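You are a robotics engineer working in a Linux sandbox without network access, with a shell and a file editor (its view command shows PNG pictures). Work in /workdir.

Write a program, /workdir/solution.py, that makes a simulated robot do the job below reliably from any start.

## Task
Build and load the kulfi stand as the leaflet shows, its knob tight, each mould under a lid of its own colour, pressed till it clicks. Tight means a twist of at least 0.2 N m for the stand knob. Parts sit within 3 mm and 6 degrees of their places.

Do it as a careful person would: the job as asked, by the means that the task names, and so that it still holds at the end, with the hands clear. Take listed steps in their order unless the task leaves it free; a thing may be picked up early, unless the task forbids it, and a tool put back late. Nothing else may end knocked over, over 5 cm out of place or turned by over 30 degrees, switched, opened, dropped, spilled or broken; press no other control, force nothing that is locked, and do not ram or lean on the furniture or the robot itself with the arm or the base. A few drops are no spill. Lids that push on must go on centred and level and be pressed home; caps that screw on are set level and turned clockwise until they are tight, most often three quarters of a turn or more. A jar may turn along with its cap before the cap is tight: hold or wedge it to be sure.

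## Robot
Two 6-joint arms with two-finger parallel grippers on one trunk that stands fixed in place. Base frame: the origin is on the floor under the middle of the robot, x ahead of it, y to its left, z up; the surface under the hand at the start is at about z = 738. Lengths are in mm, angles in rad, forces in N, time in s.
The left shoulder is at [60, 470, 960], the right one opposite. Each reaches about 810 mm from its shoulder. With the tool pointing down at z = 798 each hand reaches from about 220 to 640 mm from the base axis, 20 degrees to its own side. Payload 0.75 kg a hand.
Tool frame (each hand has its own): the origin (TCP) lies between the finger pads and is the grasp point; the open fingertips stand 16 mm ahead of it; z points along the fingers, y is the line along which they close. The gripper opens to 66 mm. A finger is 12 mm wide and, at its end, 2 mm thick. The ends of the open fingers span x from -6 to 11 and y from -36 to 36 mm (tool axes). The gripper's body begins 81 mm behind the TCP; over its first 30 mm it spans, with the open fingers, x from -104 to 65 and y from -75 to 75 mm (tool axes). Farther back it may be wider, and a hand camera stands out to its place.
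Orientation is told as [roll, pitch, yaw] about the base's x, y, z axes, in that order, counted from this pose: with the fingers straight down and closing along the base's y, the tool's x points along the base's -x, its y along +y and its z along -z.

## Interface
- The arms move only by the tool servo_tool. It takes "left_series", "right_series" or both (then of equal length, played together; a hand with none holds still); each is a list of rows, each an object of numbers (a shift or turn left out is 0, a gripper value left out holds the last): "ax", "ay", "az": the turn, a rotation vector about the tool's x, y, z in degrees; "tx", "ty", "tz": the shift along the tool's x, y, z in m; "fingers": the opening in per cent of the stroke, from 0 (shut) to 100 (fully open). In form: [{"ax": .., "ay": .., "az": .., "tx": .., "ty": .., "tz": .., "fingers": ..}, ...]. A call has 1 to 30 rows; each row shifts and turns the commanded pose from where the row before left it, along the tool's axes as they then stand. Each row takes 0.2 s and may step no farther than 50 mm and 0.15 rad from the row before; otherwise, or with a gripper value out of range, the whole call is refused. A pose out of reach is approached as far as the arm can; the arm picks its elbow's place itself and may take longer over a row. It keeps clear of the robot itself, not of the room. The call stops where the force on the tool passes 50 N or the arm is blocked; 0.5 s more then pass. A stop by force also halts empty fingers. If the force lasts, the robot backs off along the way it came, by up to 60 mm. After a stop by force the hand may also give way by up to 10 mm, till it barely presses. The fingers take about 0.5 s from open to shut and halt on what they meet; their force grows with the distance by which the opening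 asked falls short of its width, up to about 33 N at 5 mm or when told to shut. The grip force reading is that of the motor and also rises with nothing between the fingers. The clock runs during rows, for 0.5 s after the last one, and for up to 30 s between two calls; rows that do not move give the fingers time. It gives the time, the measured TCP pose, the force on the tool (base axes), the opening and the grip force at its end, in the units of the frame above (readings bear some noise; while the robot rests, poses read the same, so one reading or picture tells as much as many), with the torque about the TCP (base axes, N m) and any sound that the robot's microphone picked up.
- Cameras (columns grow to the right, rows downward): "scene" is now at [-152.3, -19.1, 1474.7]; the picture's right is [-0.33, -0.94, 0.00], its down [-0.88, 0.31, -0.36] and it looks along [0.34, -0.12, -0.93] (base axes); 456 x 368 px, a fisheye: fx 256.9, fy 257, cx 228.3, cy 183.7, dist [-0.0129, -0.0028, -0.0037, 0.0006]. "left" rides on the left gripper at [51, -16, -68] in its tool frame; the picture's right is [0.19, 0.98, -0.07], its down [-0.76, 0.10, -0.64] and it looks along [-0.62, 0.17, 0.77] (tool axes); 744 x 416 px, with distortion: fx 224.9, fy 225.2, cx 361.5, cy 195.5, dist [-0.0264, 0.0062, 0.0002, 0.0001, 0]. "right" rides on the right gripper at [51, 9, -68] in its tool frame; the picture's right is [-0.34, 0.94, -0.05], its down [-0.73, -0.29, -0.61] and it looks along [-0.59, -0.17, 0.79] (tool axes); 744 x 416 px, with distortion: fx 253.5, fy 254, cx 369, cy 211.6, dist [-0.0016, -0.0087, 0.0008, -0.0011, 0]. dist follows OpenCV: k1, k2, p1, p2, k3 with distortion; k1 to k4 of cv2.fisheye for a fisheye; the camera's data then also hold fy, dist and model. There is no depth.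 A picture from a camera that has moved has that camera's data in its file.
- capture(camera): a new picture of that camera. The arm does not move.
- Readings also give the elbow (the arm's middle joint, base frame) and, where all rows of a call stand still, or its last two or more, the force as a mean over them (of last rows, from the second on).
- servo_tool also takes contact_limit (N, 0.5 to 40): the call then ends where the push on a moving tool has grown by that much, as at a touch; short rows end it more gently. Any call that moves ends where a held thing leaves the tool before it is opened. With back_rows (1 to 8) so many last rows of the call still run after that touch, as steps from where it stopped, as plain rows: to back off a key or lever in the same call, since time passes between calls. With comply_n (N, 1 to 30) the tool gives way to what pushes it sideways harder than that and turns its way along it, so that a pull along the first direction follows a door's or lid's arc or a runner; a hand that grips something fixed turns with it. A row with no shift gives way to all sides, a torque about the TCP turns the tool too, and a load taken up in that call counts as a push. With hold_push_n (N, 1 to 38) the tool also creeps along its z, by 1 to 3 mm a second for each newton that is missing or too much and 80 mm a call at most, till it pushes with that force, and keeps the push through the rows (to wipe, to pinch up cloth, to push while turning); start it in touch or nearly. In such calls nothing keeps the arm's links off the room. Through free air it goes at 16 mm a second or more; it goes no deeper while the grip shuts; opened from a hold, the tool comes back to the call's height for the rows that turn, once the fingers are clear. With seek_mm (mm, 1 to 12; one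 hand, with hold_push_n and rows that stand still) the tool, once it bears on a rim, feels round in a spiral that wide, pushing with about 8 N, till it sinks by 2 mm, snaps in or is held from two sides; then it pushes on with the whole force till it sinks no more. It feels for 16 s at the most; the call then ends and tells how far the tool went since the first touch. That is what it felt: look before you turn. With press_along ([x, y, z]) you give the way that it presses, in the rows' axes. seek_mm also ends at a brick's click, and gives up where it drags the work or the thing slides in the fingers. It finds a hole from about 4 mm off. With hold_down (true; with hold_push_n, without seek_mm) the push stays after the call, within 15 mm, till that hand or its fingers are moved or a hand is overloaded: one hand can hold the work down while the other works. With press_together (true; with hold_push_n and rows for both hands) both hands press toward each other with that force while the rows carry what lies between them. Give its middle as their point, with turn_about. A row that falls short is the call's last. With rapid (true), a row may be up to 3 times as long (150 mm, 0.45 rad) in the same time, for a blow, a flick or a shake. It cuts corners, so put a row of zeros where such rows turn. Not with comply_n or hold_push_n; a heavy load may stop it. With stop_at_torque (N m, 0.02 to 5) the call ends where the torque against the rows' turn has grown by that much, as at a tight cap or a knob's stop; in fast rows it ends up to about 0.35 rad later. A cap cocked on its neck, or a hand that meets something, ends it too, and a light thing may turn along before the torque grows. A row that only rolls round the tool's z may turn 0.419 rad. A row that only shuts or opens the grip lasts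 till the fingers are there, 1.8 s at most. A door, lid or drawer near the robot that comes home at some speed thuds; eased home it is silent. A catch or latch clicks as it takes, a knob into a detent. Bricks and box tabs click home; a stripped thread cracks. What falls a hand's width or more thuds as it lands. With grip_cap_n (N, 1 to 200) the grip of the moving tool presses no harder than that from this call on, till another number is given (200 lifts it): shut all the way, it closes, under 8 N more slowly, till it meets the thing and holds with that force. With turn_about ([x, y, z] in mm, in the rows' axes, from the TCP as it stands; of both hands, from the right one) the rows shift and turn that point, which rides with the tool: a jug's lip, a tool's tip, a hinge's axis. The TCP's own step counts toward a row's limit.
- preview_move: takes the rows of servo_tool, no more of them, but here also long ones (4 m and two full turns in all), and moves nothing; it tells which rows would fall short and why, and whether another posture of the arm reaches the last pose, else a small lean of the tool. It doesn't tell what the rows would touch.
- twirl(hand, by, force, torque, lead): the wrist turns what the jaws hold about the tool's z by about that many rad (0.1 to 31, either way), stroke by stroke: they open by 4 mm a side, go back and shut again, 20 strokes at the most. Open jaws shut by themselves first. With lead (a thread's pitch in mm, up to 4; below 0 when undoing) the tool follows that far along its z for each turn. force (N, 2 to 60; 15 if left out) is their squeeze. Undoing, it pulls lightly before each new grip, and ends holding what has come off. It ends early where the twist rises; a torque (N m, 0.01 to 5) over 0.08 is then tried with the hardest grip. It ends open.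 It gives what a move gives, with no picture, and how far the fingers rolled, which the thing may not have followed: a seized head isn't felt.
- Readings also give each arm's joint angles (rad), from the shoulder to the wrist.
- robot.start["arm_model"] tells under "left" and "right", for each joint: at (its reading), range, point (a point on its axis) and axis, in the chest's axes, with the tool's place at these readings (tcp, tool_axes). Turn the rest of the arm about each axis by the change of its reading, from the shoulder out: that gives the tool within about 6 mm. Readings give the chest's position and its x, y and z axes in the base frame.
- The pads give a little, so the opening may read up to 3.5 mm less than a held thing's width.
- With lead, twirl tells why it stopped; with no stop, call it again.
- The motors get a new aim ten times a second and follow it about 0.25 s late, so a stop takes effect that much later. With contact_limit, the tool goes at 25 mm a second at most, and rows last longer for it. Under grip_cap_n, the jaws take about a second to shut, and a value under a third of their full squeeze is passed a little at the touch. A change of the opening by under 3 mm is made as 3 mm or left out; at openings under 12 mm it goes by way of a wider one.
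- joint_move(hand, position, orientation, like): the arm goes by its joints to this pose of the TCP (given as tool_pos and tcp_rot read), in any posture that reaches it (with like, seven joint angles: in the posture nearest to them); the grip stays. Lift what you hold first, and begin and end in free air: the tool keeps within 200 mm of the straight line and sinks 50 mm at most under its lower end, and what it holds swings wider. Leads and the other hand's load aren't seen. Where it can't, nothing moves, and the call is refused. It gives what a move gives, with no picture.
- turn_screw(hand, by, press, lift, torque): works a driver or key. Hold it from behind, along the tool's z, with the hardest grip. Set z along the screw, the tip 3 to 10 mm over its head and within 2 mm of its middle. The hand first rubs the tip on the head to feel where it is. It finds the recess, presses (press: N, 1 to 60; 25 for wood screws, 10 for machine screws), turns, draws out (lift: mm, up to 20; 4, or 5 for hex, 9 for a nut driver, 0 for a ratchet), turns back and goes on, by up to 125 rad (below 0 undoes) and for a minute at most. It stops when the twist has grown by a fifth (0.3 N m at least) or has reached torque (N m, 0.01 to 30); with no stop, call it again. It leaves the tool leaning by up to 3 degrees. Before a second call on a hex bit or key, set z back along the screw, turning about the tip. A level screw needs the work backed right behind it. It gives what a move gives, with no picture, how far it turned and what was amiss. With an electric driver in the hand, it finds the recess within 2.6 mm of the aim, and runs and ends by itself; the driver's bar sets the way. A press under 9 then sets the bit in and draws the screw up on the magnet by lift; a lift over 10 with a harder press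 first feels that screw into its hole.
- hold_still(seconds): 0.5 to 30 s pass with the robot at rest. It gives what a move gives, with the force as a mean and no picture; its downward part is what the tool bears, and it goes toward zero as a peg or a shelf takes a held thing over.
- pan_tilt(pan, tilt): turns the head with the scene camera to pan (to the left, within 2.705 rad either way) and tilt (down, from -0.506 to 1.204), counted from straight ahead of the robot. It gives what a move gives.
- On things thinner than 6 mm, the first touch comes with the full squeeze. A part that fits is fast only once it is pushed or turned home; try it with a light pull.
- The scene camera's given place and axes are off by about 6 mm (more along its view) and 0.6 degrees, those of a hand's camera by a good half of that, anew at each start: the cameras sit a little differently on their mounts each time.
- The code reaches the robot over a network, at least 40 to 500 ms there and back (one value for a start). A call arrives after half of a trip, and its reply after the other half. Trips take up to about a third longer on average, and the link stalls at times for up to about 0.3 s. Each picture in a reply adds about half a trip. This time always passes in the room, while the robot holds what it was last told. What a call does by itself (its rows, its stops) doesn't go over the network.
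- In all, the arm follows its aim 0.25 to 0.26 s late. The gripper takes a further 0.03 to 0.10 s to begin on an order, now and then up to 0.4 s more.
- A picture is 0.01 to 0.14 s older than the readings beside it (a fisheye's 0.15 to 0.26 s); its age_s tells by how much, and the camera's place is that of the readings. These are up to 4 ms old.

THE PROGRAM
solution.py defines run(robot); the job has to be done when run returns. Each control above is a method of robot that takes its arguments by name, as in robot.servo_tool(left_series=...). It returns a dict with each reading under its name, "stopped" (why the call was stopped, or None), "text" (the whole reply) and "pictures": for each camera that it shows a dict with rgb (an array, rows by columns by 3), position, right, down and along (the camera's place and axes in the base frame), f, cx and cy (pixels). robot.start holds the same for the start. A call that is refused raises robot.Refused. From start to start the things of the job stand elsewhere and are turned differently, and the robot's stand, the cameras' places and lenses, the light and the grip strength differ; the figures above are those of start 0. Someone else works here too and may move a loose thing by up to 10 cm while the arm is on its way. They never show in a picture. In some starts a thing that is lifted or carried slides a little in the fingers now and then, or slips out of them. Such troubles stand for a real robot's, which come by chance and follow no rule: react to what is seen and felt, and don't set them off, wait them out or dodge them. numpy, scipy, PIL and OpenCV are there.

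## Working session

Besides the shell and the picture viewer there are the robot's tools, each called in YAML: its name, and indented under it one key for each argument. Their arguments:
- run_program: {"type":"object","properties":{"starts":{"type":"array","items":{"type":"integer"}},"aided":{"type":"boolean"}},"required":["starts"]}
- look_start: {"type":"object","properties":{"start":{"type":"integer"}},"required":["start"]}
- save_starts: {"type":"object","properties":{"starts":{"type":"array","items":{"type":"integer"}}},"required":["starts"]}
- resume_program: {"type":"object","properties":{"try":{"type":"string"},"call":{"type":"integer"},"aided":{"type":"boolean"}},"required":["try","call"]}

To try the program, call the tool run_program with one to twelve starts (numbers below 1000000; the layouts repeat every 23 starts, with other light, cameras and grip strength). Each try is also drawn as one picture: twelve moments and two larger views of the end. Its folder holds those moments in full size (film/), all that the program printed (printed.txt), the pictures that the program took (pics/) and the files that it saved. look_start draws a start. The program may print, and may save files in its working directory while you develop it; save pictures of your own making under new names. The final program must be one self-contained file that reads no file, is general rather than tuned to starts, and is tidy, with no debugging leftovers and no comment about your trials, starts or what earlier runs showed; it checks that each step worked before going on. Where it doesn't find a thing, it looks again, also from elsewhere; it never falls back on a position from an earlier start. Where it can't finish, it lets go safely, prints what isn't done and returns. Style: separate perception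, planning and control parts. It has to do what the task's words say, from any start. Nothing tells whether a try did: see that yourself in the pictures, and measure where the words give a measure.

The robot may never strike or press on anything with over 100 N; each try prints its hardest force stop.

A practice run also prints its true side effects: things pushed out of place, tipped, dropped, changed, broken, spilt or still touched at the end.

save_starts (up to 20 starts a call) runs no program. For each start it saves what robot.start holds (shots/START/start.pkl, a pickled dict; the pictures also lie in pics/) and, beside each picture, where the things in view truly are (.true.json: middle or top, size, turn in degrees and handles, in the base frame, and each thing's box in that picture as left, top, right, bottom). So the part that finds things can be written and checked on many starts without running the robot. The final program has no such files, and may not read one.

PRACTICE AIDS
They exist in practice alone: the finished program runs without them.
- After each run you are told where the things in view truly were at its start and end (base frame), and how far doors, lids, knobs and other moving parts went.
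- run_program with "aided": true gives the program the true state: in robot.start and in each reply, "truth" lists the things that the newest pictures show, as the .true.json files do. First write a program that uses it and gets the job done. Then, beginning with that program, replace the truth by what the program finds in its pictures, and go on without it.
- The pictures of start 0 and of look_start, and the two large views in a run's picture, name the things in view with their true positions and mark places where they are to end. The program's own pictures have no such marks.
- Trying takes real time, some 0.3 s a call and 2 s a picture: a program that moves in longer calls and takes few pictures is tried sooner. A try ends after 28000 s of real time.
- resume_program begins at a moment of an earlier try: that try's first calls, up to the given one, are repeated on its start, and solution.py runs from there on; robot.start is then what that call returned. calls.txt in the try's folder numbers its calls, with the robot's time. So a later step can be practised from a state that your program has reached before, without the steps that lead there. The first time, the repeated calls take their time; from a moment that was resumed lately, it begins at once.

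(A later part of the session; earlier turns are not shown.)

```bash
cd /workdir && wc -l src/*.py dev/*.py && cat mk.sh
```

```text
   165 src/a_geometry.py
   250 src/b_vision.py
   173 src/c_parts.py
   199 src/d_survey.py
    36 src/e_leaflet.py
    30 src/f_tracking.py
   127 src/g_planning.py
   153 src/h_control.py
   144 src/i_task.py
    14 dev/an1.py
     7 dev/an10.py
    17 dev/an11.py
     9 dev/an12.py
    16 dev/an13.py
    23 dev/an2.py
    18 dev/an3.py
    12 dev/an4.py
    24 dev/an5.py
    50 dev/an6.py
    79 dev/an7.py
    43 dev/an8.py
    37 dev/an9.py
    31 dev/cam0.py
    23 dev/common.py
    64 dev/dbg.py
    21 dev/e1.py
    35 dev/e10.py
    17 dev/e11.py
    24 dev/e12.py
    25 dev/e13.py
    34 dev/e14.py
    34 dev/e15.py
    22 dev/e2.py
    41 dev/e3.py
    47 dev/e4.py
    37 dev/e5.py
    29 dev/e6.py
    26 dev/e7.py
    59 dev/e8.py
    18 dev/e9.py
    26 dev/kin0.py
    50 dev/lib0.py
    28 dev/show.py
    19 dev/t1.py
    10 dev/t10.py
    18 dev/t2.py
    31 dev/t3.py
    31 dev/t4.py
    11 dev/t5.py
     7 dev/t6.py
    14 dev/t7.py
    18 dev/t8.py
    32 dev/t9.py
     9 dev/tr.py
  2517 total
#!/bin/bash
cd /workdir; cat src/*.py "$@" > solution.py
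if [ -n "$CK" ]; then python - "$CK" >> solution.py <<'P'
import sys,base64,pickle
n,b=pickle.load(open(sys.argv[1],'rb'));print('STATE=(%d,%r)'%(n,base64.b64encode(b)));print('resume at call',n,file=sys.stderr)
P
fi
```

```bash
cd /workdir && cat src/a_geometry.py src/c_parts.py
```

```text
"""Builds and loads the kulfi stand.

Lengths are in mm and angles in rad. Part measures are given for a disc of 162 mm and are
multiplied by the scale that is found at run time.
"""
import itertools
from collections import namedtuple

import cv2
import numpy as np
from scipy.spatial.transform import Rotation

# ----------------------------------------------------------------------------------------------
# Geometry and arm kinematics
# ----------------------------------------------------------------------------------------------

UP = np.array([0.0, 0.0, 1.0])
TOOL_DOWN = np.diag([-1.0, 1.0, -1.0])
DEG = np.pi / 180
HANDS = ("left", "right")


def turn(vector):
    """Rotation matrix of a rotation vector (or a stack of them)."""
    return Rotation.from_rotvec(vector).as_matrix()


def turn_vector(matrix):
    return Rotation.from_matrix(matrix).as_rotvec()


def about(axis, angle):
    """Rotation matrices about the coordinate axis 0, 1 or 2, for any shape of angles."""
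    cos, sin = np.cos(angle), np.sin(angle)
    i, j = (axis + 1) % 3, (axis + 2) % 3
    matrix = np.zeros(np.shape(angle) + (3, 3))
    matrix[..., axis, axis] = 1
    matrix[..., i, i] = matrix[..., j, j] = cos
    matrix[..., j, i], matrix[..., i, j] = sin, -sin
    return matrix


def heading(angle):
    """Level unit vectors for angles counted from the base's x axis."""
    return np.stack([np.cos(angle), np.sin(angle), np.zeros(np.shape(angle))], -1)


def bearing(vector):
    return np.arctan2(vector[1], vector[0])


def wrap(angle, period=2 * np.pi):
    return (angle + period / 2) % period - period / 2


def length(vector):
    return np.linalg.norm(vector, axis=-1)


def unit(vector):
    return vector / np.maximum(length(vector), 1e-9)[..., None]


def level(vector):
    return np.asarray(vector) * [1.0, 1.0, 0.0]


def swing(start, end):
    """The shortest rotation that takes one direction into another."""
    normal = np.cross(start, end)
    return turn(unit(normal) * np.arctan2(length(normal), np.dot(start, end)))


class Pose(namedtuple("Pose", "p R")):
    """A place and the axes that go with it."""

    def __matmul__(self, other):
        return Pose(self.at(other.p), self.R @ other.R)

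    def at(self, local):
        return self.p + np.asarray(local, float) @ self.R.T

    def local(self, point):
        return (np.asarray(point, float) - self.p) @ self.R

    def inverse(self):
        return Pose(-self.p @ self.R, self.R.T)

    def moved(self, shift):
        return Pose(self.p + shift, self.R)


def upright(point, yaw=0.0):
    return Pose(np.array(point, float), about(2, yaw))


def tool_axes(yaw, lean=0.0):
    """Fingers down with a level closing line, leaning so that their tips point toward yaw."""
    return about(2, yaw) @ about(1, -lean) @ TOOL_DOWN


class Kinematics:
    """A six-joint arm with a spherical wrist, measured off the robot's own arm model."""

    MOVING = [0, 1, 3, 4, 5, 6]
    LEAST_BEND = 0.33       # of the elbow and of the wrist

    def __init__(self, model, chest):
        points = np.array(model["point"]) + chest
        mirror = np.sign(model["axis"][0][2])
        self.signs = np.array([mirror, 1, 1, mirror, 1, mirror])
        self.limits = np.array(model["range"])[self.MOVING]
        self.shoulder = points[1]
        angles = self.joints(model["at"])
        self.upper = (points[3] - points[1]) @ about(2, angles[0]) @ about(1, angles[1]) * [1, 0, 1]
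        self.fore = length(points[5] - points[3])
        self.hand = length(np.array(model["tcp"]) + chest - points[5])

    def joints(self, reading):
        return np.array(reading)[self.MOVING] * self.signs

    def chain(self, q):
        """Tool pose, joint axes and points on them, for one set of angles or a stack of them."""
        waist = about(2, q[..., 0])
        upper = waist @ about(1, q[..., 1])
        fore = upper @ about(1, q[..., 2])
        rolled = fore @ about(2, q[..., 3])
        tool = rolled @ about(1, q[..., 4]) @ about(2, q[..., 5])
        elbow = self.shoulder + upper @ self.upper
        wrist = elbow + fore[..., 2] * self.fore
        shoulder = np.broadcast_to(self.shoulder, elbow.shape)
        axes = [waist[..., 2], waist[..., 1], waist[..., 1], fore[..., 2], rolled[..., 1], tool[..., 2]]
        points = [shoulder, shoulder, elbow, wrist, wrist, wrist]
        return Pose(wrist + tool[..., 2] * self.hand, tool), np.stack(axes, -2), np.stack(points, -2)

    def forward(self, q):
        return self.chain(q)[0]

    def jacobian(self, q, point):
        """Shift of a point on the tool (three rows) and the tool's turn (three rows) by joint."""
        _, axes, points = self.chain(q)
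        return np.concatenate([np.cross(axes, point[..., None, :] - points), axes], -1).swapaxes(-1, -2)

    def inverse(self, pose):
        """Elbow-up joint angles for a tool pose; out of reach, those of the stretched arm."""
        wrist = pose.p - pose.R[:, 2] * self.hand - self.shoulder
        upper = length(self.upper)
        span = min(length(wrist), (upper + self.fore) * np.cos(0.8 * self.LEAST_BEND / 2))
        slope = np.arctan2(length(wrist[:2]), wrist[2])
        rise = np.arccos(np.clip((upper**2 + span**2 - self.fore**2) / (2 * upper * span), -1, 1))
        fall = np.arccos(np.clip((self.fore**2 + span**2 - upper**2) / (2 * self.fore * span), -1, 1))
        waist = bearing(wrist)
        shoulder = slope - rise - np.arctan2(self.upper[0], self.upper[2])
        rest = (about(2, waist) @ about(1, slope + fall)).T @ pose.R
        return np.array([waist, shoulder, slope + fall - shoulder, np.arctan2(rest[1, 2], rest[0, 2]),
                         np.arccos(np.clip(rest[2, 2], -1, 1)), np.arctan2(rest[2, 1], -rest[2, 0])])

    def margin(self, q):
        """The least angle that any joint has to spare; negative for the stretched arm."""
        low, high = (self.limits + [0.04, -0.04]).T
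        low[2] = np.arctan2(self.upper[0], self.upper[2]) + self.LEAST_BEND
        low[3], high[3], low[4] = -2.2, 2.2, self.LEAST_BEND
        return min((q - low).min(), (high - q).min())


# ----------------------------------------------------------------------------------------------
# Perception: the parts
# ----------------------------------------------------------------------------------------------

TABLE_TINT = (1.0, 0.97, 0.92)

# Hue in degrees, how far it spreads, the least saturation, and the share of white in a mould's filling.
HUES = {"yellow": (44, 14, 0.32, 0.55), "pink": (338, 22, 0.14, 0.87), "green": (102, 32, 0.16, 0.62)}

PLATE_TOP = 9.0
HOLE_RING = 58.6
HOLE_PLACES = HOLE_RING * heading(np.arange(6) * np.pi / 3)


def cone(low_radius, low, high_radius, high, channel, count=32):
    """The silhouette of a cone or cylinder."""
    slope = (high_radius - low_radius) / (high - low)
    return [Ring(high_radius, high, channel, -1, slope, count=count),
            Ring(low_radius, low, channel, 1, slope, count=count),
            Flank(low_radius, low, high_radius, high, channel, 1 + int(count * (high - low) / high_radius / 9))]


# profile: (radius, height) from the foot up; body: the cone that shows from afar; focus: height of
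# the edges that place it best; grip: (radius, height) where the pads take it; wobble: how far it may
# lean as it stands; size_doubt: how far its edges may belie its size; edges: what shows from near by,
# with "own" for the part's colour.
Kind = namedtuple("Kind", "name profile body focus grip wobble size_doubt edges")
BASE = Kind("base", [(81, 0), (81, 9), (3.7, 9), (3.7, 79.3)], (81, 0, 81, 7), 9, (3.7, 58), 0.001, 0.005,
            [Ring(81, 8.8, "any", -1, count=96)])
TUBE = Kind("tube", [(10.3, 0), (10.3, 42.4)], (10.3, 0, 10.3, 42), 42, (10.3, 28), 0.005, 0.02,
            cone(10.3, 0, 10.3, 42.2, "any", 24) + [Ring(10.3, 42.2, "light", 1, count=24), Ring(4, 42.4, "dark", count=24)])
DISC = Kind("disc", [(81, 0), (81, 3.5), (11.3, 3.5), (11.3, 17)], None, 3.5, (11.3, 9), 0.002, 0.001,
            [Ring(81, 3.5, "light", count=64)]
            + [Ring(15.7, 3.5, "dark", middle=place[:2], count=20) for place in HOLE_PLACES])
KNOB = Kind("knob", [(8.3, 0), (8.3, 8), (13, 12.5), (13, 24.6)], (12, 6, 13, 24.5), 18, (12.8, 17.5), 0.005, 0.02,
            [Ring(12.6, 23.4, "dark", -1)] + cone(13, 12.1, 13.1, 22.2, "dark")[1:])
MOULD = Kind("mould", [(8.8, 0), (12.5, 30), (16, 60), (20, 91.7)], (12.5, 30, 19.5, 92), 91, (18.5, 80), 0.01, 0.02,
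             [Ring(18.4, 91.3, "own fill", 1), Ring(20, 91.2, "own", -1, 0.12), Flank(13.4, 35, 20.3, 91, "own", 8)])
LID = Kind("lid", [(22.7, 0), (22.7, 11), (6.3, 11), (6.3, 20.3)], (22.7, 0, 22.7, 11), 5, (6.3, 15), 0.2, 0.02,
           cone(22.2, 0, 22.5, 10.2, "own"))


class Part:
    """One part of the kit and where it is believed to be; its origin is the middle of its foot."""

    def __init__(self, kind, colour=None, scale=1.06, pose=None):
        self.kind, self.colour, self.scale, self.pose = kind, colour, scale, pose
        self.edges = [edge._replace(channel=edge.channel.replace("own", colour or "")) for edge in kind.edges]

    def __str__(self):
        return f"{self.colour or ''} {self.kind.name}".strip()

    @property
    def height(self):
        return self.kind.profile[-1][1] * self.scale

    @property
    def radius(self):
        return max(self.kind.profile)[0] * self.scale

    def at(self, height):
        """The point on the part's axis at a height of its profile."""
        return self.pose.at(height * self.scale * UP)

    def surface(self):
        """Points on the part's surface, in its own frame."""
        around = heading(np.arange(24) * np.pi / 12)
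        return self.scale * np.concatenate([around * radius + UP * z for radius, z in self.kind.profile])

    def hides(self, points, eye):
        """Which of the points the part hides from an eye."""
        distances = np.arange(4, 160, 2.5)[:, None]
        along = self.pose.local(points[:, None] + unit(eye - points)[:, None] * distances) / self.scale
        radii, heights = np.transpose(self.kind.profile)
        return (length(along[..., :2]) < np.interp(along[..., 2], heights, radii + 1.5, 0, 0)).any(axis=1)


class Stand:
    """The base with all that is mounted on it, seen and moved as one."""

    kind = DISC

    def __init__(self, base):
        self.parts, self.scale, self.radius = [base], base.scale, base.radius

    def __str__(self):
        return "stand"

    @property
    def pose(self):
        return self.parts[0].pose

    @pose.setter
    def pose(self, pose):
        motion = upright(pose.p, bearing(pose.R[:, 0])) @ self.pose.inverse()
        for part in self.parts:
            part.pose = motion @ part.pose

    @property
    def edges(self):
        rings = [(part, edge) for part in self.parts for edge in part.edges if isinstance(edge, Ring)]
        middles = [self.pose.local(part.pose.at(self.scale * np.array([*ring.middle, ring.z]))) / self.scale
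                   for part, ring in rings]
        return [ring._replace(middle=middle[:2], z=middle[2]) for (_, ring), middle in zip(rings, middles)]


def table_places(height, step):
    """A grid over the part of the table on which things may stand."""
    return np.stack(np.meshgrid(np.arange(240, 730, step), np.arange(-470, 590, step), height), -1).reshape(-1, 3)


def ramp(value, low, high):
    return np.clip((value - low) / (high - low), 0, 1)


def paints(balanced):
    """For each colour, how much each pixel of a white-balanced image looks like it."""
    hue, saturation, _ = np.moveaxis(cv2.cvtColor(balanced, cv2.COLOR_RGB2HSV), -1, 0)
    return {colour: ramp(abs(wrap(hue - middle, 360)), spread + 10, spread) * ramp(saturation / least, 0.7, 1.3)
            for colour, (middle, spread, least, _) in HUES.items()}


def bright_shade(shades):
    """The typical colour of the brighter half of some pixels."""
    shades = shades[shades.sum(axis=-1) > 0]
    return np.median(shades[shades.sum(axis=1) >= np.median(shades.sum(axis=1))], axis=0)


def paint_masks(view, table):
    """Adds to a view of the whole table, as channels, which pixels may belong to which part."""
    relative = view.rgb / bright_shade(sample(view.rgb, view.project(table_places(table, 10.0))))
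    balanced = relative * np.float32(TABLE_TINT)
    for colour, paint in paints(balanced).items():
        view.masks[colour + " paint"] = paint
        view.masks[colour + " pale"] = paint * ramp(balanced.min(axis=2) / HUES[colour][3], 0.65, 1.0)
    _, saturation, value = np.moveaxis(cv2.cvtColor(balanced, cv2.COLOR_RGB2HSV), -1, 0)
    view.masks["tube"] = 2 * value
    view.masks["base"] = ramp(length(relative - 1), 0.1, 0.45)
    view.masks["knob"] = ramp(value, 0.52, 0.36) * ramp(saturation, 0.5, 0.3)


def spot(view, part, table, count=1):
    """The likeliest places of a part in a view of the whole table."""
    places = table_places(table + 5, 4.0)
    if part.kind is DISC:
        return best_first(match for yaw in np.arange(5) * 12 * DEG
                          for match in search([view], part.edges, about(2, yaw), part.scale, places, blur=0.9))[:1]
    shape = cone(*part.kind.body, part.colour + " paint" if part.colour else part.kind.name, 24)
    if part.kind is MOULD:
        shape.append(Ring(18, 91, part.colour + " pale", count=40))
    return search([view], shape, np.eye(3), part.scale, places, count, blur=1.2, hidden=0.1)


def blank_out(view, part, grow=1):
    view.clear[view.hull(part.pose.at(part.surface()), grow)] = 0


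def spot_kit(view, table):
    """All parts, roughly placed. Each one that is found is blanked out before the next is sought."""
    paint_masks(view, table)
    disc = Part(DISC)
    pose = spot(view, disc, table)[0].pose
    scale = max(np.arange(0.92, 1.2, 0.02), key=lambda scale: search(
        [view], disc.edges, pose.R, scale, pose.p + level_grid(8, 2), blur=0.9)[0].score)
    parts = []
    for kind in (DISC, MOULD, LID, BASE, KNOB, TUBE):
        for colour in COLOURS if kind in (MOULD, LID) else [None]:
            for match in spot(view, Part(kind, colour, scale), table, 2 if colour else 1):
                parts.append(Part(kind, colour, scale, match.pose))
                blank_out(view, parts[-1])
    return parts
```

```bash
cd /workdir && cat src/f_tracking.py src/g_planning.py
```

```text
# ----------------------------------------------------------------------------------------------
# Perception: finding a thing again, on the table or in the hand
# ----------------------------------------------------------------------------------------------

def vacant(places, parts):
    for part in parts:
        places = places[length(level(places - part.pose.p)) > 0.8 * part.radius]
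    return places


def recognise(views, thing, places, cover, count=1, yaws=(0.0,), free_height=True):
    """The exact pose of a part or the stand, if it clearly shows at one of the places; else None."""
    shape, kind = thing.edges, thing.kind
    matches = best_first(match for yaw in yaws for match in search(
        views, shape, about(2, yaw) @ thing.pose.R, thing.scale, places, count, blur=1.6, hidden=0.2))
    fits = [fit(views, shape, match.pose, thing.scale, (8, 8, 5 * free_height), kind.wobble, 0.2 * (kind is DISC), kind.focus,
                reaches=(6, 4, 3, 2, 2), cover=cover) for match in matches[:count]]
    best = max(fits, key=lambda found: found.support * min(found.seen, 0.6))
    return best.pose if best.support > 0.6 and best.seen > 0.25 else None


def find_hold(view, part, hold):
    """How the hand truly holds a part, given how it is thought to; None if the part is not there."""
    tool = view.model.tool(view.state)
    shift, tilt = ((3, 3, 0.2), 0.002) if part.kind is KNOB else ((3, 3, 3), 0.1)
    found = fit([view], part.edges, tool @ hold.inverse(), part.scale, shift, tilt, 0.05 * (part.kind is DISC),
                part.kind.grip[1], reaches=(10, 7, 4, 3, 2, 2))
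    return found.pose.inverse() @ tool if found.support > 0.4 else None


# ----------------------------------------------------------------------------------------------
# Planning: free room, viewpoints, grasps and routes
# ----------------------------------------------------------------------------------------------

# Boxes round the gripper's rail, the housing behind it and the wrist: spans in x, y and z.
HAND_BOXES = [((-35, 35), (-75, 75), (-111, -81)), ((-104, -35), (-30, 30), (-120, -90)),
              ((-35, 35), (-35, 35), (-230, -200))]

LEFT_WALL = 590.0           # y
PLATFORM = (215.0, 835.0)   # x of the front edge and z of the top of the robot's own platform
PAD = np.array([2.5, 0.0, 13.0])    # where the fingertips meet a part, in the tool frame
ON_AXIS = np.array([0.7, 0.0, 13.0])    # the same for a part that the wrist is to turn
DEEP = np.array([2.0, 0.0, 2.0])        # and for one that is dragged
TRAY = 8.0                  # thickness
CUPS = 38.0                 # height above the table of the cups in which the moulds wait


def hand_points(model, gap):
    """Points on a hand with its camera, in the tool frame."""
    boxes = HAND_BOXES + [model.mount().p[:, None] + [(-10, 17), (-12, 12), (-20, 10)]]
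    grids = [itertools.product(*(np.linspace(low, high, 2 + int((high - low) / 32)) for low, high in box))
             for box in boxes]
    return np.concatenate([finger_points(gap, -1), finger_points(gap, 1), list(itertools.chain(*grids))])


class Room:
    """What a hand keeps clear of: the furniture, and the given parts as upright columns."""

    def __init__(self, floor, parts):
        self.floor = floor
        self.columns = np.array([
            [*part.at(z) + UP * radius * part.scale * length(part.pose.R[:2, 2]), radius * part.scale]
            for part in parts for radius, z in part.kind.profile[1::2]]).reshape(-1, 4)

    def clearance(self, points):
        x, y, z = points.reshape(-1, 3).T
        beside = np.hypot(x[:, None] - self.columns[:, 0], y[:, None] - self.columns[:, 1]) - self.columns[:, 3]
        gaps = [np.maximum(beside, z[:, None] - self.columns[:, 2]), z - self.floor, LEFT_WALL - y,
                LEAFLETS[0] + LEAFLETS[1] * (z - self.floor) - x, np.maximum(x - PLATFORM[0], z - PLATFORM[1])]
        return min(gap.min(initial=np.inf) for gap in gaps)


def viewpoint(model, target, yaw, lean, distance, gaze=20 * DEG):
    """The tool pose that shows a target at some distance, by the angle gaze off the fingers' way."""
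    axes = tool_axes(yaw, lean)
    return Pose(target - axes @ (model.mount().p + distance * np.array([-np.sin(gaze), 0, np.cos(gaze)])), axes)


def viewpoints(model, room, target, choices, spare=30.0):
    """Those tool poses that the arm can safely take, for choices of (yaw off its own line, lean, distance)."""
    poses = []
    for yaw, lean, distance in choices:
        yaw = bearing(target - model.shoulder) + np.sign(model.shoulder[1]) * yaw * DEG
        q = model.angles(viewpoint(model, target, yaw, lean * DEG, distance))
        if model.margin(q) > -0.1 and room.clearance(model.tool(q).at(hand_points(model, OPEN))) > spare:
            poses.append(model.tool(q))
    return poses


def hold_on(part, lean):
    """The tool's pose in the frame of a part that it grips."""
    axes = tool_axes(0.0, lean)
    return Pose(part.kind.grip[1] * part.scale * UP - axes @ {"knob": ON_AXIS, "base": DEEP}.get(part.kind.name, PAD), axes)


def opening(part):
    """The gap at which the fingers pass a part freely."""
    return 2 * part.kind.grip[0] * part.scale + 13


def best_spin(model, room, part, pose, hold, pull=(0, 0, 0), roll=0.0):
    """The part's pose, turned about its own axis to where the hand holds it best: clear of things, with
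    the wrist rolled as asked and the fingers closing along a pull. None if it can't be held at all."""
    points, options = hand_points(model, opening(part)), []
    for yaw in np.arange(0, 360, 7.5) * DEG:
        spun = pose @ upright(np.zeros(3), yaw)
        low, high = (model.angles(spun.moved(lift * UP) @ hold) for lift in (0, part.height + 40))
        margin = min(model.margin(low), model.margin(high))
        clearance = room.clearance((spun @ hold).at(points)) if margin > 0 else 0
        if clearance > 1:
            ease = min(clearance / 8, 1) + min(2 * margin, 0.5) - 0.2 * abs(low[3]) - 0.1 * abs(low[5] - roll)
            options.append(Match(ease - abs(spun.R[:, 0] @ pull), spun))
    return best_first(options)[0].pose if options else None


def plan_grasp(model, room, part, target, steepest=60, pull=(0, 0, 0)):
    """The tool pose that grips a part, leaning as little as is needed to bring it to a target too."""
    for lean in sorted(range(-steepest, steepest + 1, 5), key=lambda lean: abs(lean - 2)):
        hold = hold_on(part, lean * DEG)
        start = best_spin(model, room, part, part.pose, hold, pull)
        if start and best_spin(model, room, part, target, hold):
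            return start @ hold
    return None


def stand_place(left, right, base, others):
    """A place to which the base can slide, and where both hands reach it from straight above."""
    places = table_places(base.pose.p[2], 5.0)
    ways = places - base.pose.p
    free = places[:, 0] > PLATFORM[0] + base.radius + 15
    for part in others:
        beside = level(part.pose.p - base.pose.p)
        nearest = ways * np.clip(ways @ beside / (length(ways) ** 2 + 1e-9), 0, 1)[:, None]
        free &= length(beside - nearest) > min(base.radius + part.radius + 20, length(beside) - 2)
    reach = np.maximum(length(level(places - right.shoulder)),
                       length(level(places - left.shoulder)) + HOLE_RING * base.scale + 5)
    return upright(places[free][reach[free].argmin()])


def straight(model, start, end):
    """Joint angles along a straight line between two tool poses."""
    spin = turn_vector(end.R @ start.R.T)
    shares = np.linspace(0, 1, 2 + int(length(end.p - start.p) / 10 + length(spin) / 0.1))
    return np.array([model.angles(Pose(start.p + share * (end.p - start.p), turn(share * spin) @ start.R))
                     for share in shares])


def route(model, room, points, start, goal, spare=20.0):
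    """Legs of joint angles: straight up, across above all that is in the way, and straight down."""
    for height in min(start.p[2], goal.p[2]) + np.arange(0, 400, 15):
        up, down = (straight(model, end, end.moved(UP * max(height - end.p[2], 0))) for end in (start, goal))
        across = np.linspace(up[-1], down[-1], 24)
        if all(room.clearance(model.tool(q).at(points)) > spare for q in across):
            return [up, across, down[::-1]]
    return None
```

```bash
cd /workdir && cat src/h_control.py src/i_task.py
```

```text
# ----------------------------------------------------------------------------------------------
# Control: one arm
# ----------------------------------------------------------------------------------------------

class Trouble(Exception):
    """A step did not work."""


class Arm:
    """Moves an arm by its joints and makes up for their softness and friction.

    goal is where the joints are meant to be, aim what they are told in order to get there.
    """

    STIFFNESS = np.array([43, 265, 227, 10.4, 37, 10.4]) * 1000     # N mm / rad
    DESCENT = np.array([1, 1, 1, 1, -1, 1])                         # how joints turn as the tool sinks

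    def __init__(self, robot, name):
        self.robot, self.name = robot, name
        self.model = ArmModel(robot.start, name)
        self.reading = robot.start
        self.aim = self.goal = self.angles()
        self.direction = self.DESCENT
        self.trim = np.zeros(6)
        self.load = self.hold = None        # the part in the hand, and the tool's pose in its frame
        self.anchor()

    def anchor(self):
        """Gives the aim as an absolute pose, so that the steps that follow start from a known one."""
        pose = self.model.forward(self.aim)
        self.reading = self.robot.joint_move(
            hand=self.name, position=pose.p.tolist(), like=self.reading[f"{self.name}_joint angles"],
            orientation=Rotation.from_matrix(pose.R @ TOOL_DOWN).as_euler("xyz").tolist())

    def angles(self):
        return self.model.inverse(read_pose(self.reading, self.name))

    def pose(self):
        return self.model.tool(self.angles())

    def goal_pose(self):
        return self.model.tool(self.goal)

    def load_pose(self):
        return self.pose() @ self.hold.inverse()

    def gap(self):
        return self.reading[f"{self.name}_finger_gap"]

    def points(self):
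        """Points on the hand and its load, in the tool frame."""
        points = hand_points(self.model, self.gap())
        return np.vstack([points, self.hold.local(self.load.surface())]) if self.load else points

    def look(self):
        return self.model.view(self.robot.capture(camera=self.name)["pictures"][self.name], self.gap())

    def lag(self, q):
        """How far the joints come to rest off their aim: by their sag, and by friction against the way they turn."""
        weight = 0.0425 * length(level(self.model.forward(q).p - self.model.shoulder))
        return ([0, weight + 5, 7, 0, 0, 0] - self.direction * [2, weight - 1, 5, 3, 3, 2.5]) / 1000

    def send(self, aims, gap=None, **options):
        """Plays joint aims as rows of servo_tool and returns what the robot replied."""
        rows = []
        for aim in aims:
            whole = self.model.forward(self.aim).inverse() @ self.model.forward(aim)
            widest = 0.14 if np.any(aim[:5] != self.aim[:5]) else 0.41
            count = 1 + int(max(length(whole.p) / 46, length(turn_vector(whole.R)) / widest))
            for q in np.linspace(self.aim, aim, count + 1)[1:]:
                step = self.model.forward(self.aim).inverse() @ self.model.forward(q)
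                values = np.concatenate([step.p / 1000, turn_vector(step.R) / DEG]).round(9).tolist()
                rows.append(dict(zip(("tx", "ty", "tz", "ax", "ay", "az"), values)))
                self.aim = q
        if gap is not None:
            rows[0]["fingers"] = float(np.clip(100 * gap / OPEN, 0, 100))
        text = ""
        for first in range(0, len(rows), 30):
            self.reading = self.robot.servo_tool(**{f"{self.name}_series": rows[first:first + 30]}, **options)
            text += self.reading["text"]
            if self.reading["stopped"] or "out of reach" in text:
                self.aim = self.goal = self.angles()
                raise Trouble(f"the {self.name} arm stopped: {self.reading['stopped'] or 'out of reach'}")
        return text

    def follow(self, legs, step=40.0, gap=None):
        """Goes along legs of joint angles, each eased in and out, by at most step mm a row."""
        aims = []
        for leg in legs:
            leg = np.vstack([self.goal, leg])
            strides = np.maximum(length(np.diff(self.model.forward(leg).p, axis=0)), 200 * length(np.diff(leg, axis=0)))
            way = np.concatenate([[0], np.cumsum(strides)])
            times = np.linspace(0, 1, 2 + int(1.5 * way[-1] / step + min(way[-1], 2)))[1:]
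            for gone in way[-1] * times**2 * (3 - 2 * times):
                q = np.array([np.interp(gone, way, angles) for angles in leg.T])
                self.direction = np.where(abs(q - self.goal) > 1e-4, np.sign(q - self.goal), self.direction)
                self.goal = q
                aims.append(q - self.lag(q) + self.trim)
        return self.send(aims + aims[-1:], gap)

    def travel(self, goal, room, spare=20.0):
        legs = route(self.model, room, self.points(), self.goal_pose(), goal, spare)
        if legs is None:
            raise Trouble(f"the {self.name} hand has no free way")
        self.trim = np.zeros(6)
        self.follow(legs)
        self.anchor()

    def move(self, goal, step=10.0, gap=None):
        """Goes straight to a tool pose."""
        return self.follow([straight(self.model, self.goal_pose(), goal)], step, gap)

    def dip(self, q, depth):
        """Joint angles that take the tool lower by the shoulder alone, which is the truest way."""
        return q + np.eye(6)[1] * depth / length(level(self.model.forward(q).p - self.model.shoulder))

    def settle(self, goal, point, tolerance, above=0.0, tries=4):
        """Hovers where a dip leads a point of the tool to its goal. The joints stick a little
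        differently each time, so the arm comes in anew till the point is within the tolerance."""
        q = self.dip(self.model.angles(goal), -above)
        slopes = self.model.jacobian(q, self.model.forward(q).at(point))
        sinking = np.sign(np.linalg.solve(slopes, [0, 0, -1, 0, 0, 0]) + 2e-4 * self.DESCENT)
        sinking[1] = 1
        for _ in range(tries):
            self.follow([q - 0.014 * sinking, q], 10.0)
            miss = self.pose().at(point) - self.model.tool(q).at(point)
            if length(miss - slopes[:3, 1] * miss[2] / slopes[2, 1]) < tolerance and abs(miss[2]) < 1.5 + above / 2:
                return
            self.trim = np.clip(self.trim + 0.6 * (q - self.angles()), -0.02, 0.02)

    def sink(self, depth):
        return self.follow([self.dip(self.goal, depth)], 3.0)

    def rest(self):
        """Takes the tool's present pose as its goal and stops pressing on anything."""
        self.goal, self.direction, self.trim = self.angles(), np.zeros(6), np.zeros(6)
        self.send(np.linspace(self.aim, self.goal - self.lag(self.goal), 4)[1:])

    def roll(self, angle, step=0.4, **options):
        """Turns the last joint alone."""
        turned = np.eye(6)[5] * angle
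        self.goal = self.goal + turned
        return self.send(self.aim + np.linspace(0, turned, 2 + int(abs(angle) / step))[1:], **options)

    def push(self, force):
        """Raises by some newtons the force with which the tool bears down."""
        give = -force * self.model.jacobian(self.goal, self.model.forward(self.goal).at(PAD))[2] / self.STIFFNESS
        return self.send(self.aim + np.linspace(0, give, 3 + int(abs(force) / 4))[1:])

    def grip(self, gap):
        self.send([self.aim] * 3, gap)


# ----------------------------------------------------------------------------------------------
# The job
# ----------------------------------------------------------------------------------------------

TABLE = 738.0       # roughly, till the survey has measured it

# Viewpoints as (yaw off the arm's line, lean, distance).
SURVEY_OWN_SIDE = [(0, 30, 330), (-30, 20, 260), (-85, 0, 250), (0, 5, 230), (85, 0, 250), (55, 25, 280)]
SURVEY_MIDDLE = [(45, 15, 300), (-5, 15, 260)]
CLOSE_LOOKS = [(yaw, 15, 200) for yaw in (-50, -25, 0, 25, 50)]


class Job:
    def __init__(self, robot):
        self.robot = robot
        self.arms = self.left, self.right = [Arm(robot, hand) for hand in HANDS]
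        self.head = HeadModel()
        self.table = TABLE
        self.parts = []
        self.stand = self.order = None

    def part(self, kind):
        return next(part for part in self.parts if part.kind is kind)

    def others(self, *parts):
        return [part for part in self.parts if part not in parts]

    def room(self, *without):
        return Room(self.table + CUPS, self.others(*without))

    def go(self, arm, pose):
        arm.travel(pose, self.room(arm.load))

    def park(self, arm):
        self.go(arm, Pose(np.array([270, np.sign(arm.model.shoulder[1]) * 440, 1000]), TOOL_DOWN))

    def looks(self, arm, poses):
        for pose in poses:
            self.go(arm, pose)
            yield arm.look()

    def survey(self):
        self.robot.pan_tilt(pan=0.05, tilt=0.8)
        for arm in self.arms:
            self.park(arm)
        overview = self.robot.capture(camera="scene")["pictures"]["scene"]
        self.parts = spot_kit(self.head.view(overview), self.table)
        sides = [np.mean([part.at(part.kind.focus) for part in self.parts if part.colour], axis=0), self.part(DISC).pose.p]
        views = []
        for arm, side in zip(self.arms, sides):
            pictures, readings = [], []
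            for target, choices in ((side, SURVEY_OWN_SIDE), (self.part(BASE).pose.p, SURVEY_MIDDLE)):
                for pose in viewpoints(arm.model, self.room(), target, choices, 40):
                    arm.travel(pose, self.room(), 35)
                    pictures.append(self.robot.capture(camera=arm.name)["pictures"][arm.name])
                    readings.append(read_pose(arm.reading, arm.name))
            self.park(arm)
            arm.model.find_mount(pictures, readings)
            views += [arm.model.view(picture, OPEN) for picture in pictures]
        tube = self.part(TUBE)
        calibrate(self.head.view(overview), views, self.others(tube))
        self.stand = Stand(self.part(BASE))
        self.table, tube.scale = self.stand.pose.p[2], self.stand.scale
        places = vacant(table_places(self.table + TRAY, 3.0), self.others(tube))
        tube.pose = recognise(views[-len(pictures):], tube, places[places[:, 1] < 100], self.others(tube), 3) or tube.pose
        self.order = [read_leaflet(view, self.table) for view in views]

    def around(self, thing, radius):
        others = self.others(*self.stand.parts) if thing is self.stand else self.others(thing)
        return vacant(thing.pose.p + level_grid(radius, 2.5), others)

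    def locate(self, arm, thing):
        poses = viewpoints(arm.model, self.room(), thing.pose.at(thing.kind.focus * UP), CLOSE_LOOKS)
        views = list(self.looks(arm, [poses[0], poses[-1]]))
        pose = recognise(views, thing, self.around(thing, 120), self.others(thing), 3)
        if pose is None:
            raise Trouble(f"the {thing} was not found")
        thing.pose = pose
        return views

    def pick(self, arm, part, target, **wishes):
        views = self.locate(arm, part)
        grasp = plan_grasp(arm.model, Room(self.table, self.others(part)), part, target, **wishes)
        if grasp is None:
            raise Trouble(f"the {part} cannot be reached")
        self.go(arm, grasp.moved(-50 * grasp.R[:, 2]))
        views.append(arm.look())
        if recognise(views[-1:], part, part.pose.p + level_grid(2, 1), self.others(part)) is None:
            return self.pick(arm, part, target, **wishes)
        pose = recognise(views, part, part.pose.p + level_grid(2, 1), self.others(part))
        grasp = grasp.moved(pose.at(part.kind.grip[1] * part.scale * UP) - part.at(part.kind.grip[1]))
        part.pose = pose
        above = grasp.moved(UP * (part.height - part.kind.grip[1] * part.scale + 10))
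        arm.move(above, gap=opening(part))
        arm.settle(above, PAD, 0.7)
        arm.move(grasp, 5)
        arm.grip(0)
        arm.load, arm.hold = part, part.pose.inverse() @ arm.pose()

    def let_go(self, arm):
        arm.grip(opening(arm.load))
        arm.load = None
        arm.move(arm.goal_pose().moved(50 * UP))
        arm.grip(OPEN)

    def bring_stand(self):
        base = self.part(BASE)
        place = stand_place(self.left.model, self.right.model, base, self.others(base))
        while length(place.p - base.pose.p) > 12:
            arm = min(self.arms, key=lambda arm: length(arm.model.shoulder - base.pose.p))
            self.pick(arm, base, place, pull=unit(place.p - base.pose.p))
            grasp = aim = arm.goal_pose()
            for _ in range(4):
                missing = level(place.p - arm.pose().at(PAD))
                if length(missing) < 4:
                    break
                aim = aim.moved(missing)
                arm.move(aim, 14)
            arm.move(grasp.moved(level(arm.pose().at(PAD) - grasp.at(PAD))))
            base.pose = base.pose.moved(level(arm.pose().at(PAD) - base.pose.p))
            self.let_go(arm)
            self.park(arm)
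            self.locate(self.right, base)
            self.park(self.right)

    def aim(self, arm, carrier, seat, height, aside=0.0, roll=0.0):
        """Carries the load to above its seat on a part of the stand and looks at both. Returns the seat as then seen."""
        part = arm.load
        seat = best_spin(arm.model, Room(self.table, self.others(part)), part, seat, arm.hold, roll=roll)
        hover = seat.moved((height + 22) * UP) @ arm.hold
        self.go(arm, hover.moved(hover.R[:, 1] * np.copysign(aside, hover.local(part.pose.p)[1])))
        view = arm.look()
        arm.hold = find_hold(view, part, arm.hold) or arm.hold
        part.pose = arm.load_pose()
        local = carrier.pose.local(seat.p)
        self.stand.pose = recognise([view], self.stand, self.stand.pose.p + level_grid(25, 2), self.parts, free_height=False)
        if carrier.kind is MOULD:
            carrier.pose = recognise([view], carrier, carrier.pose.p + level_grid(4, 1), self.others(carrier), free_height=False)
        seat = Pose(carrier.pose.at(local), seat.R)
        if aside:
            self.go(arm, seat.moved((height + 22) * UP) @ arm.hold)
        return seat
```

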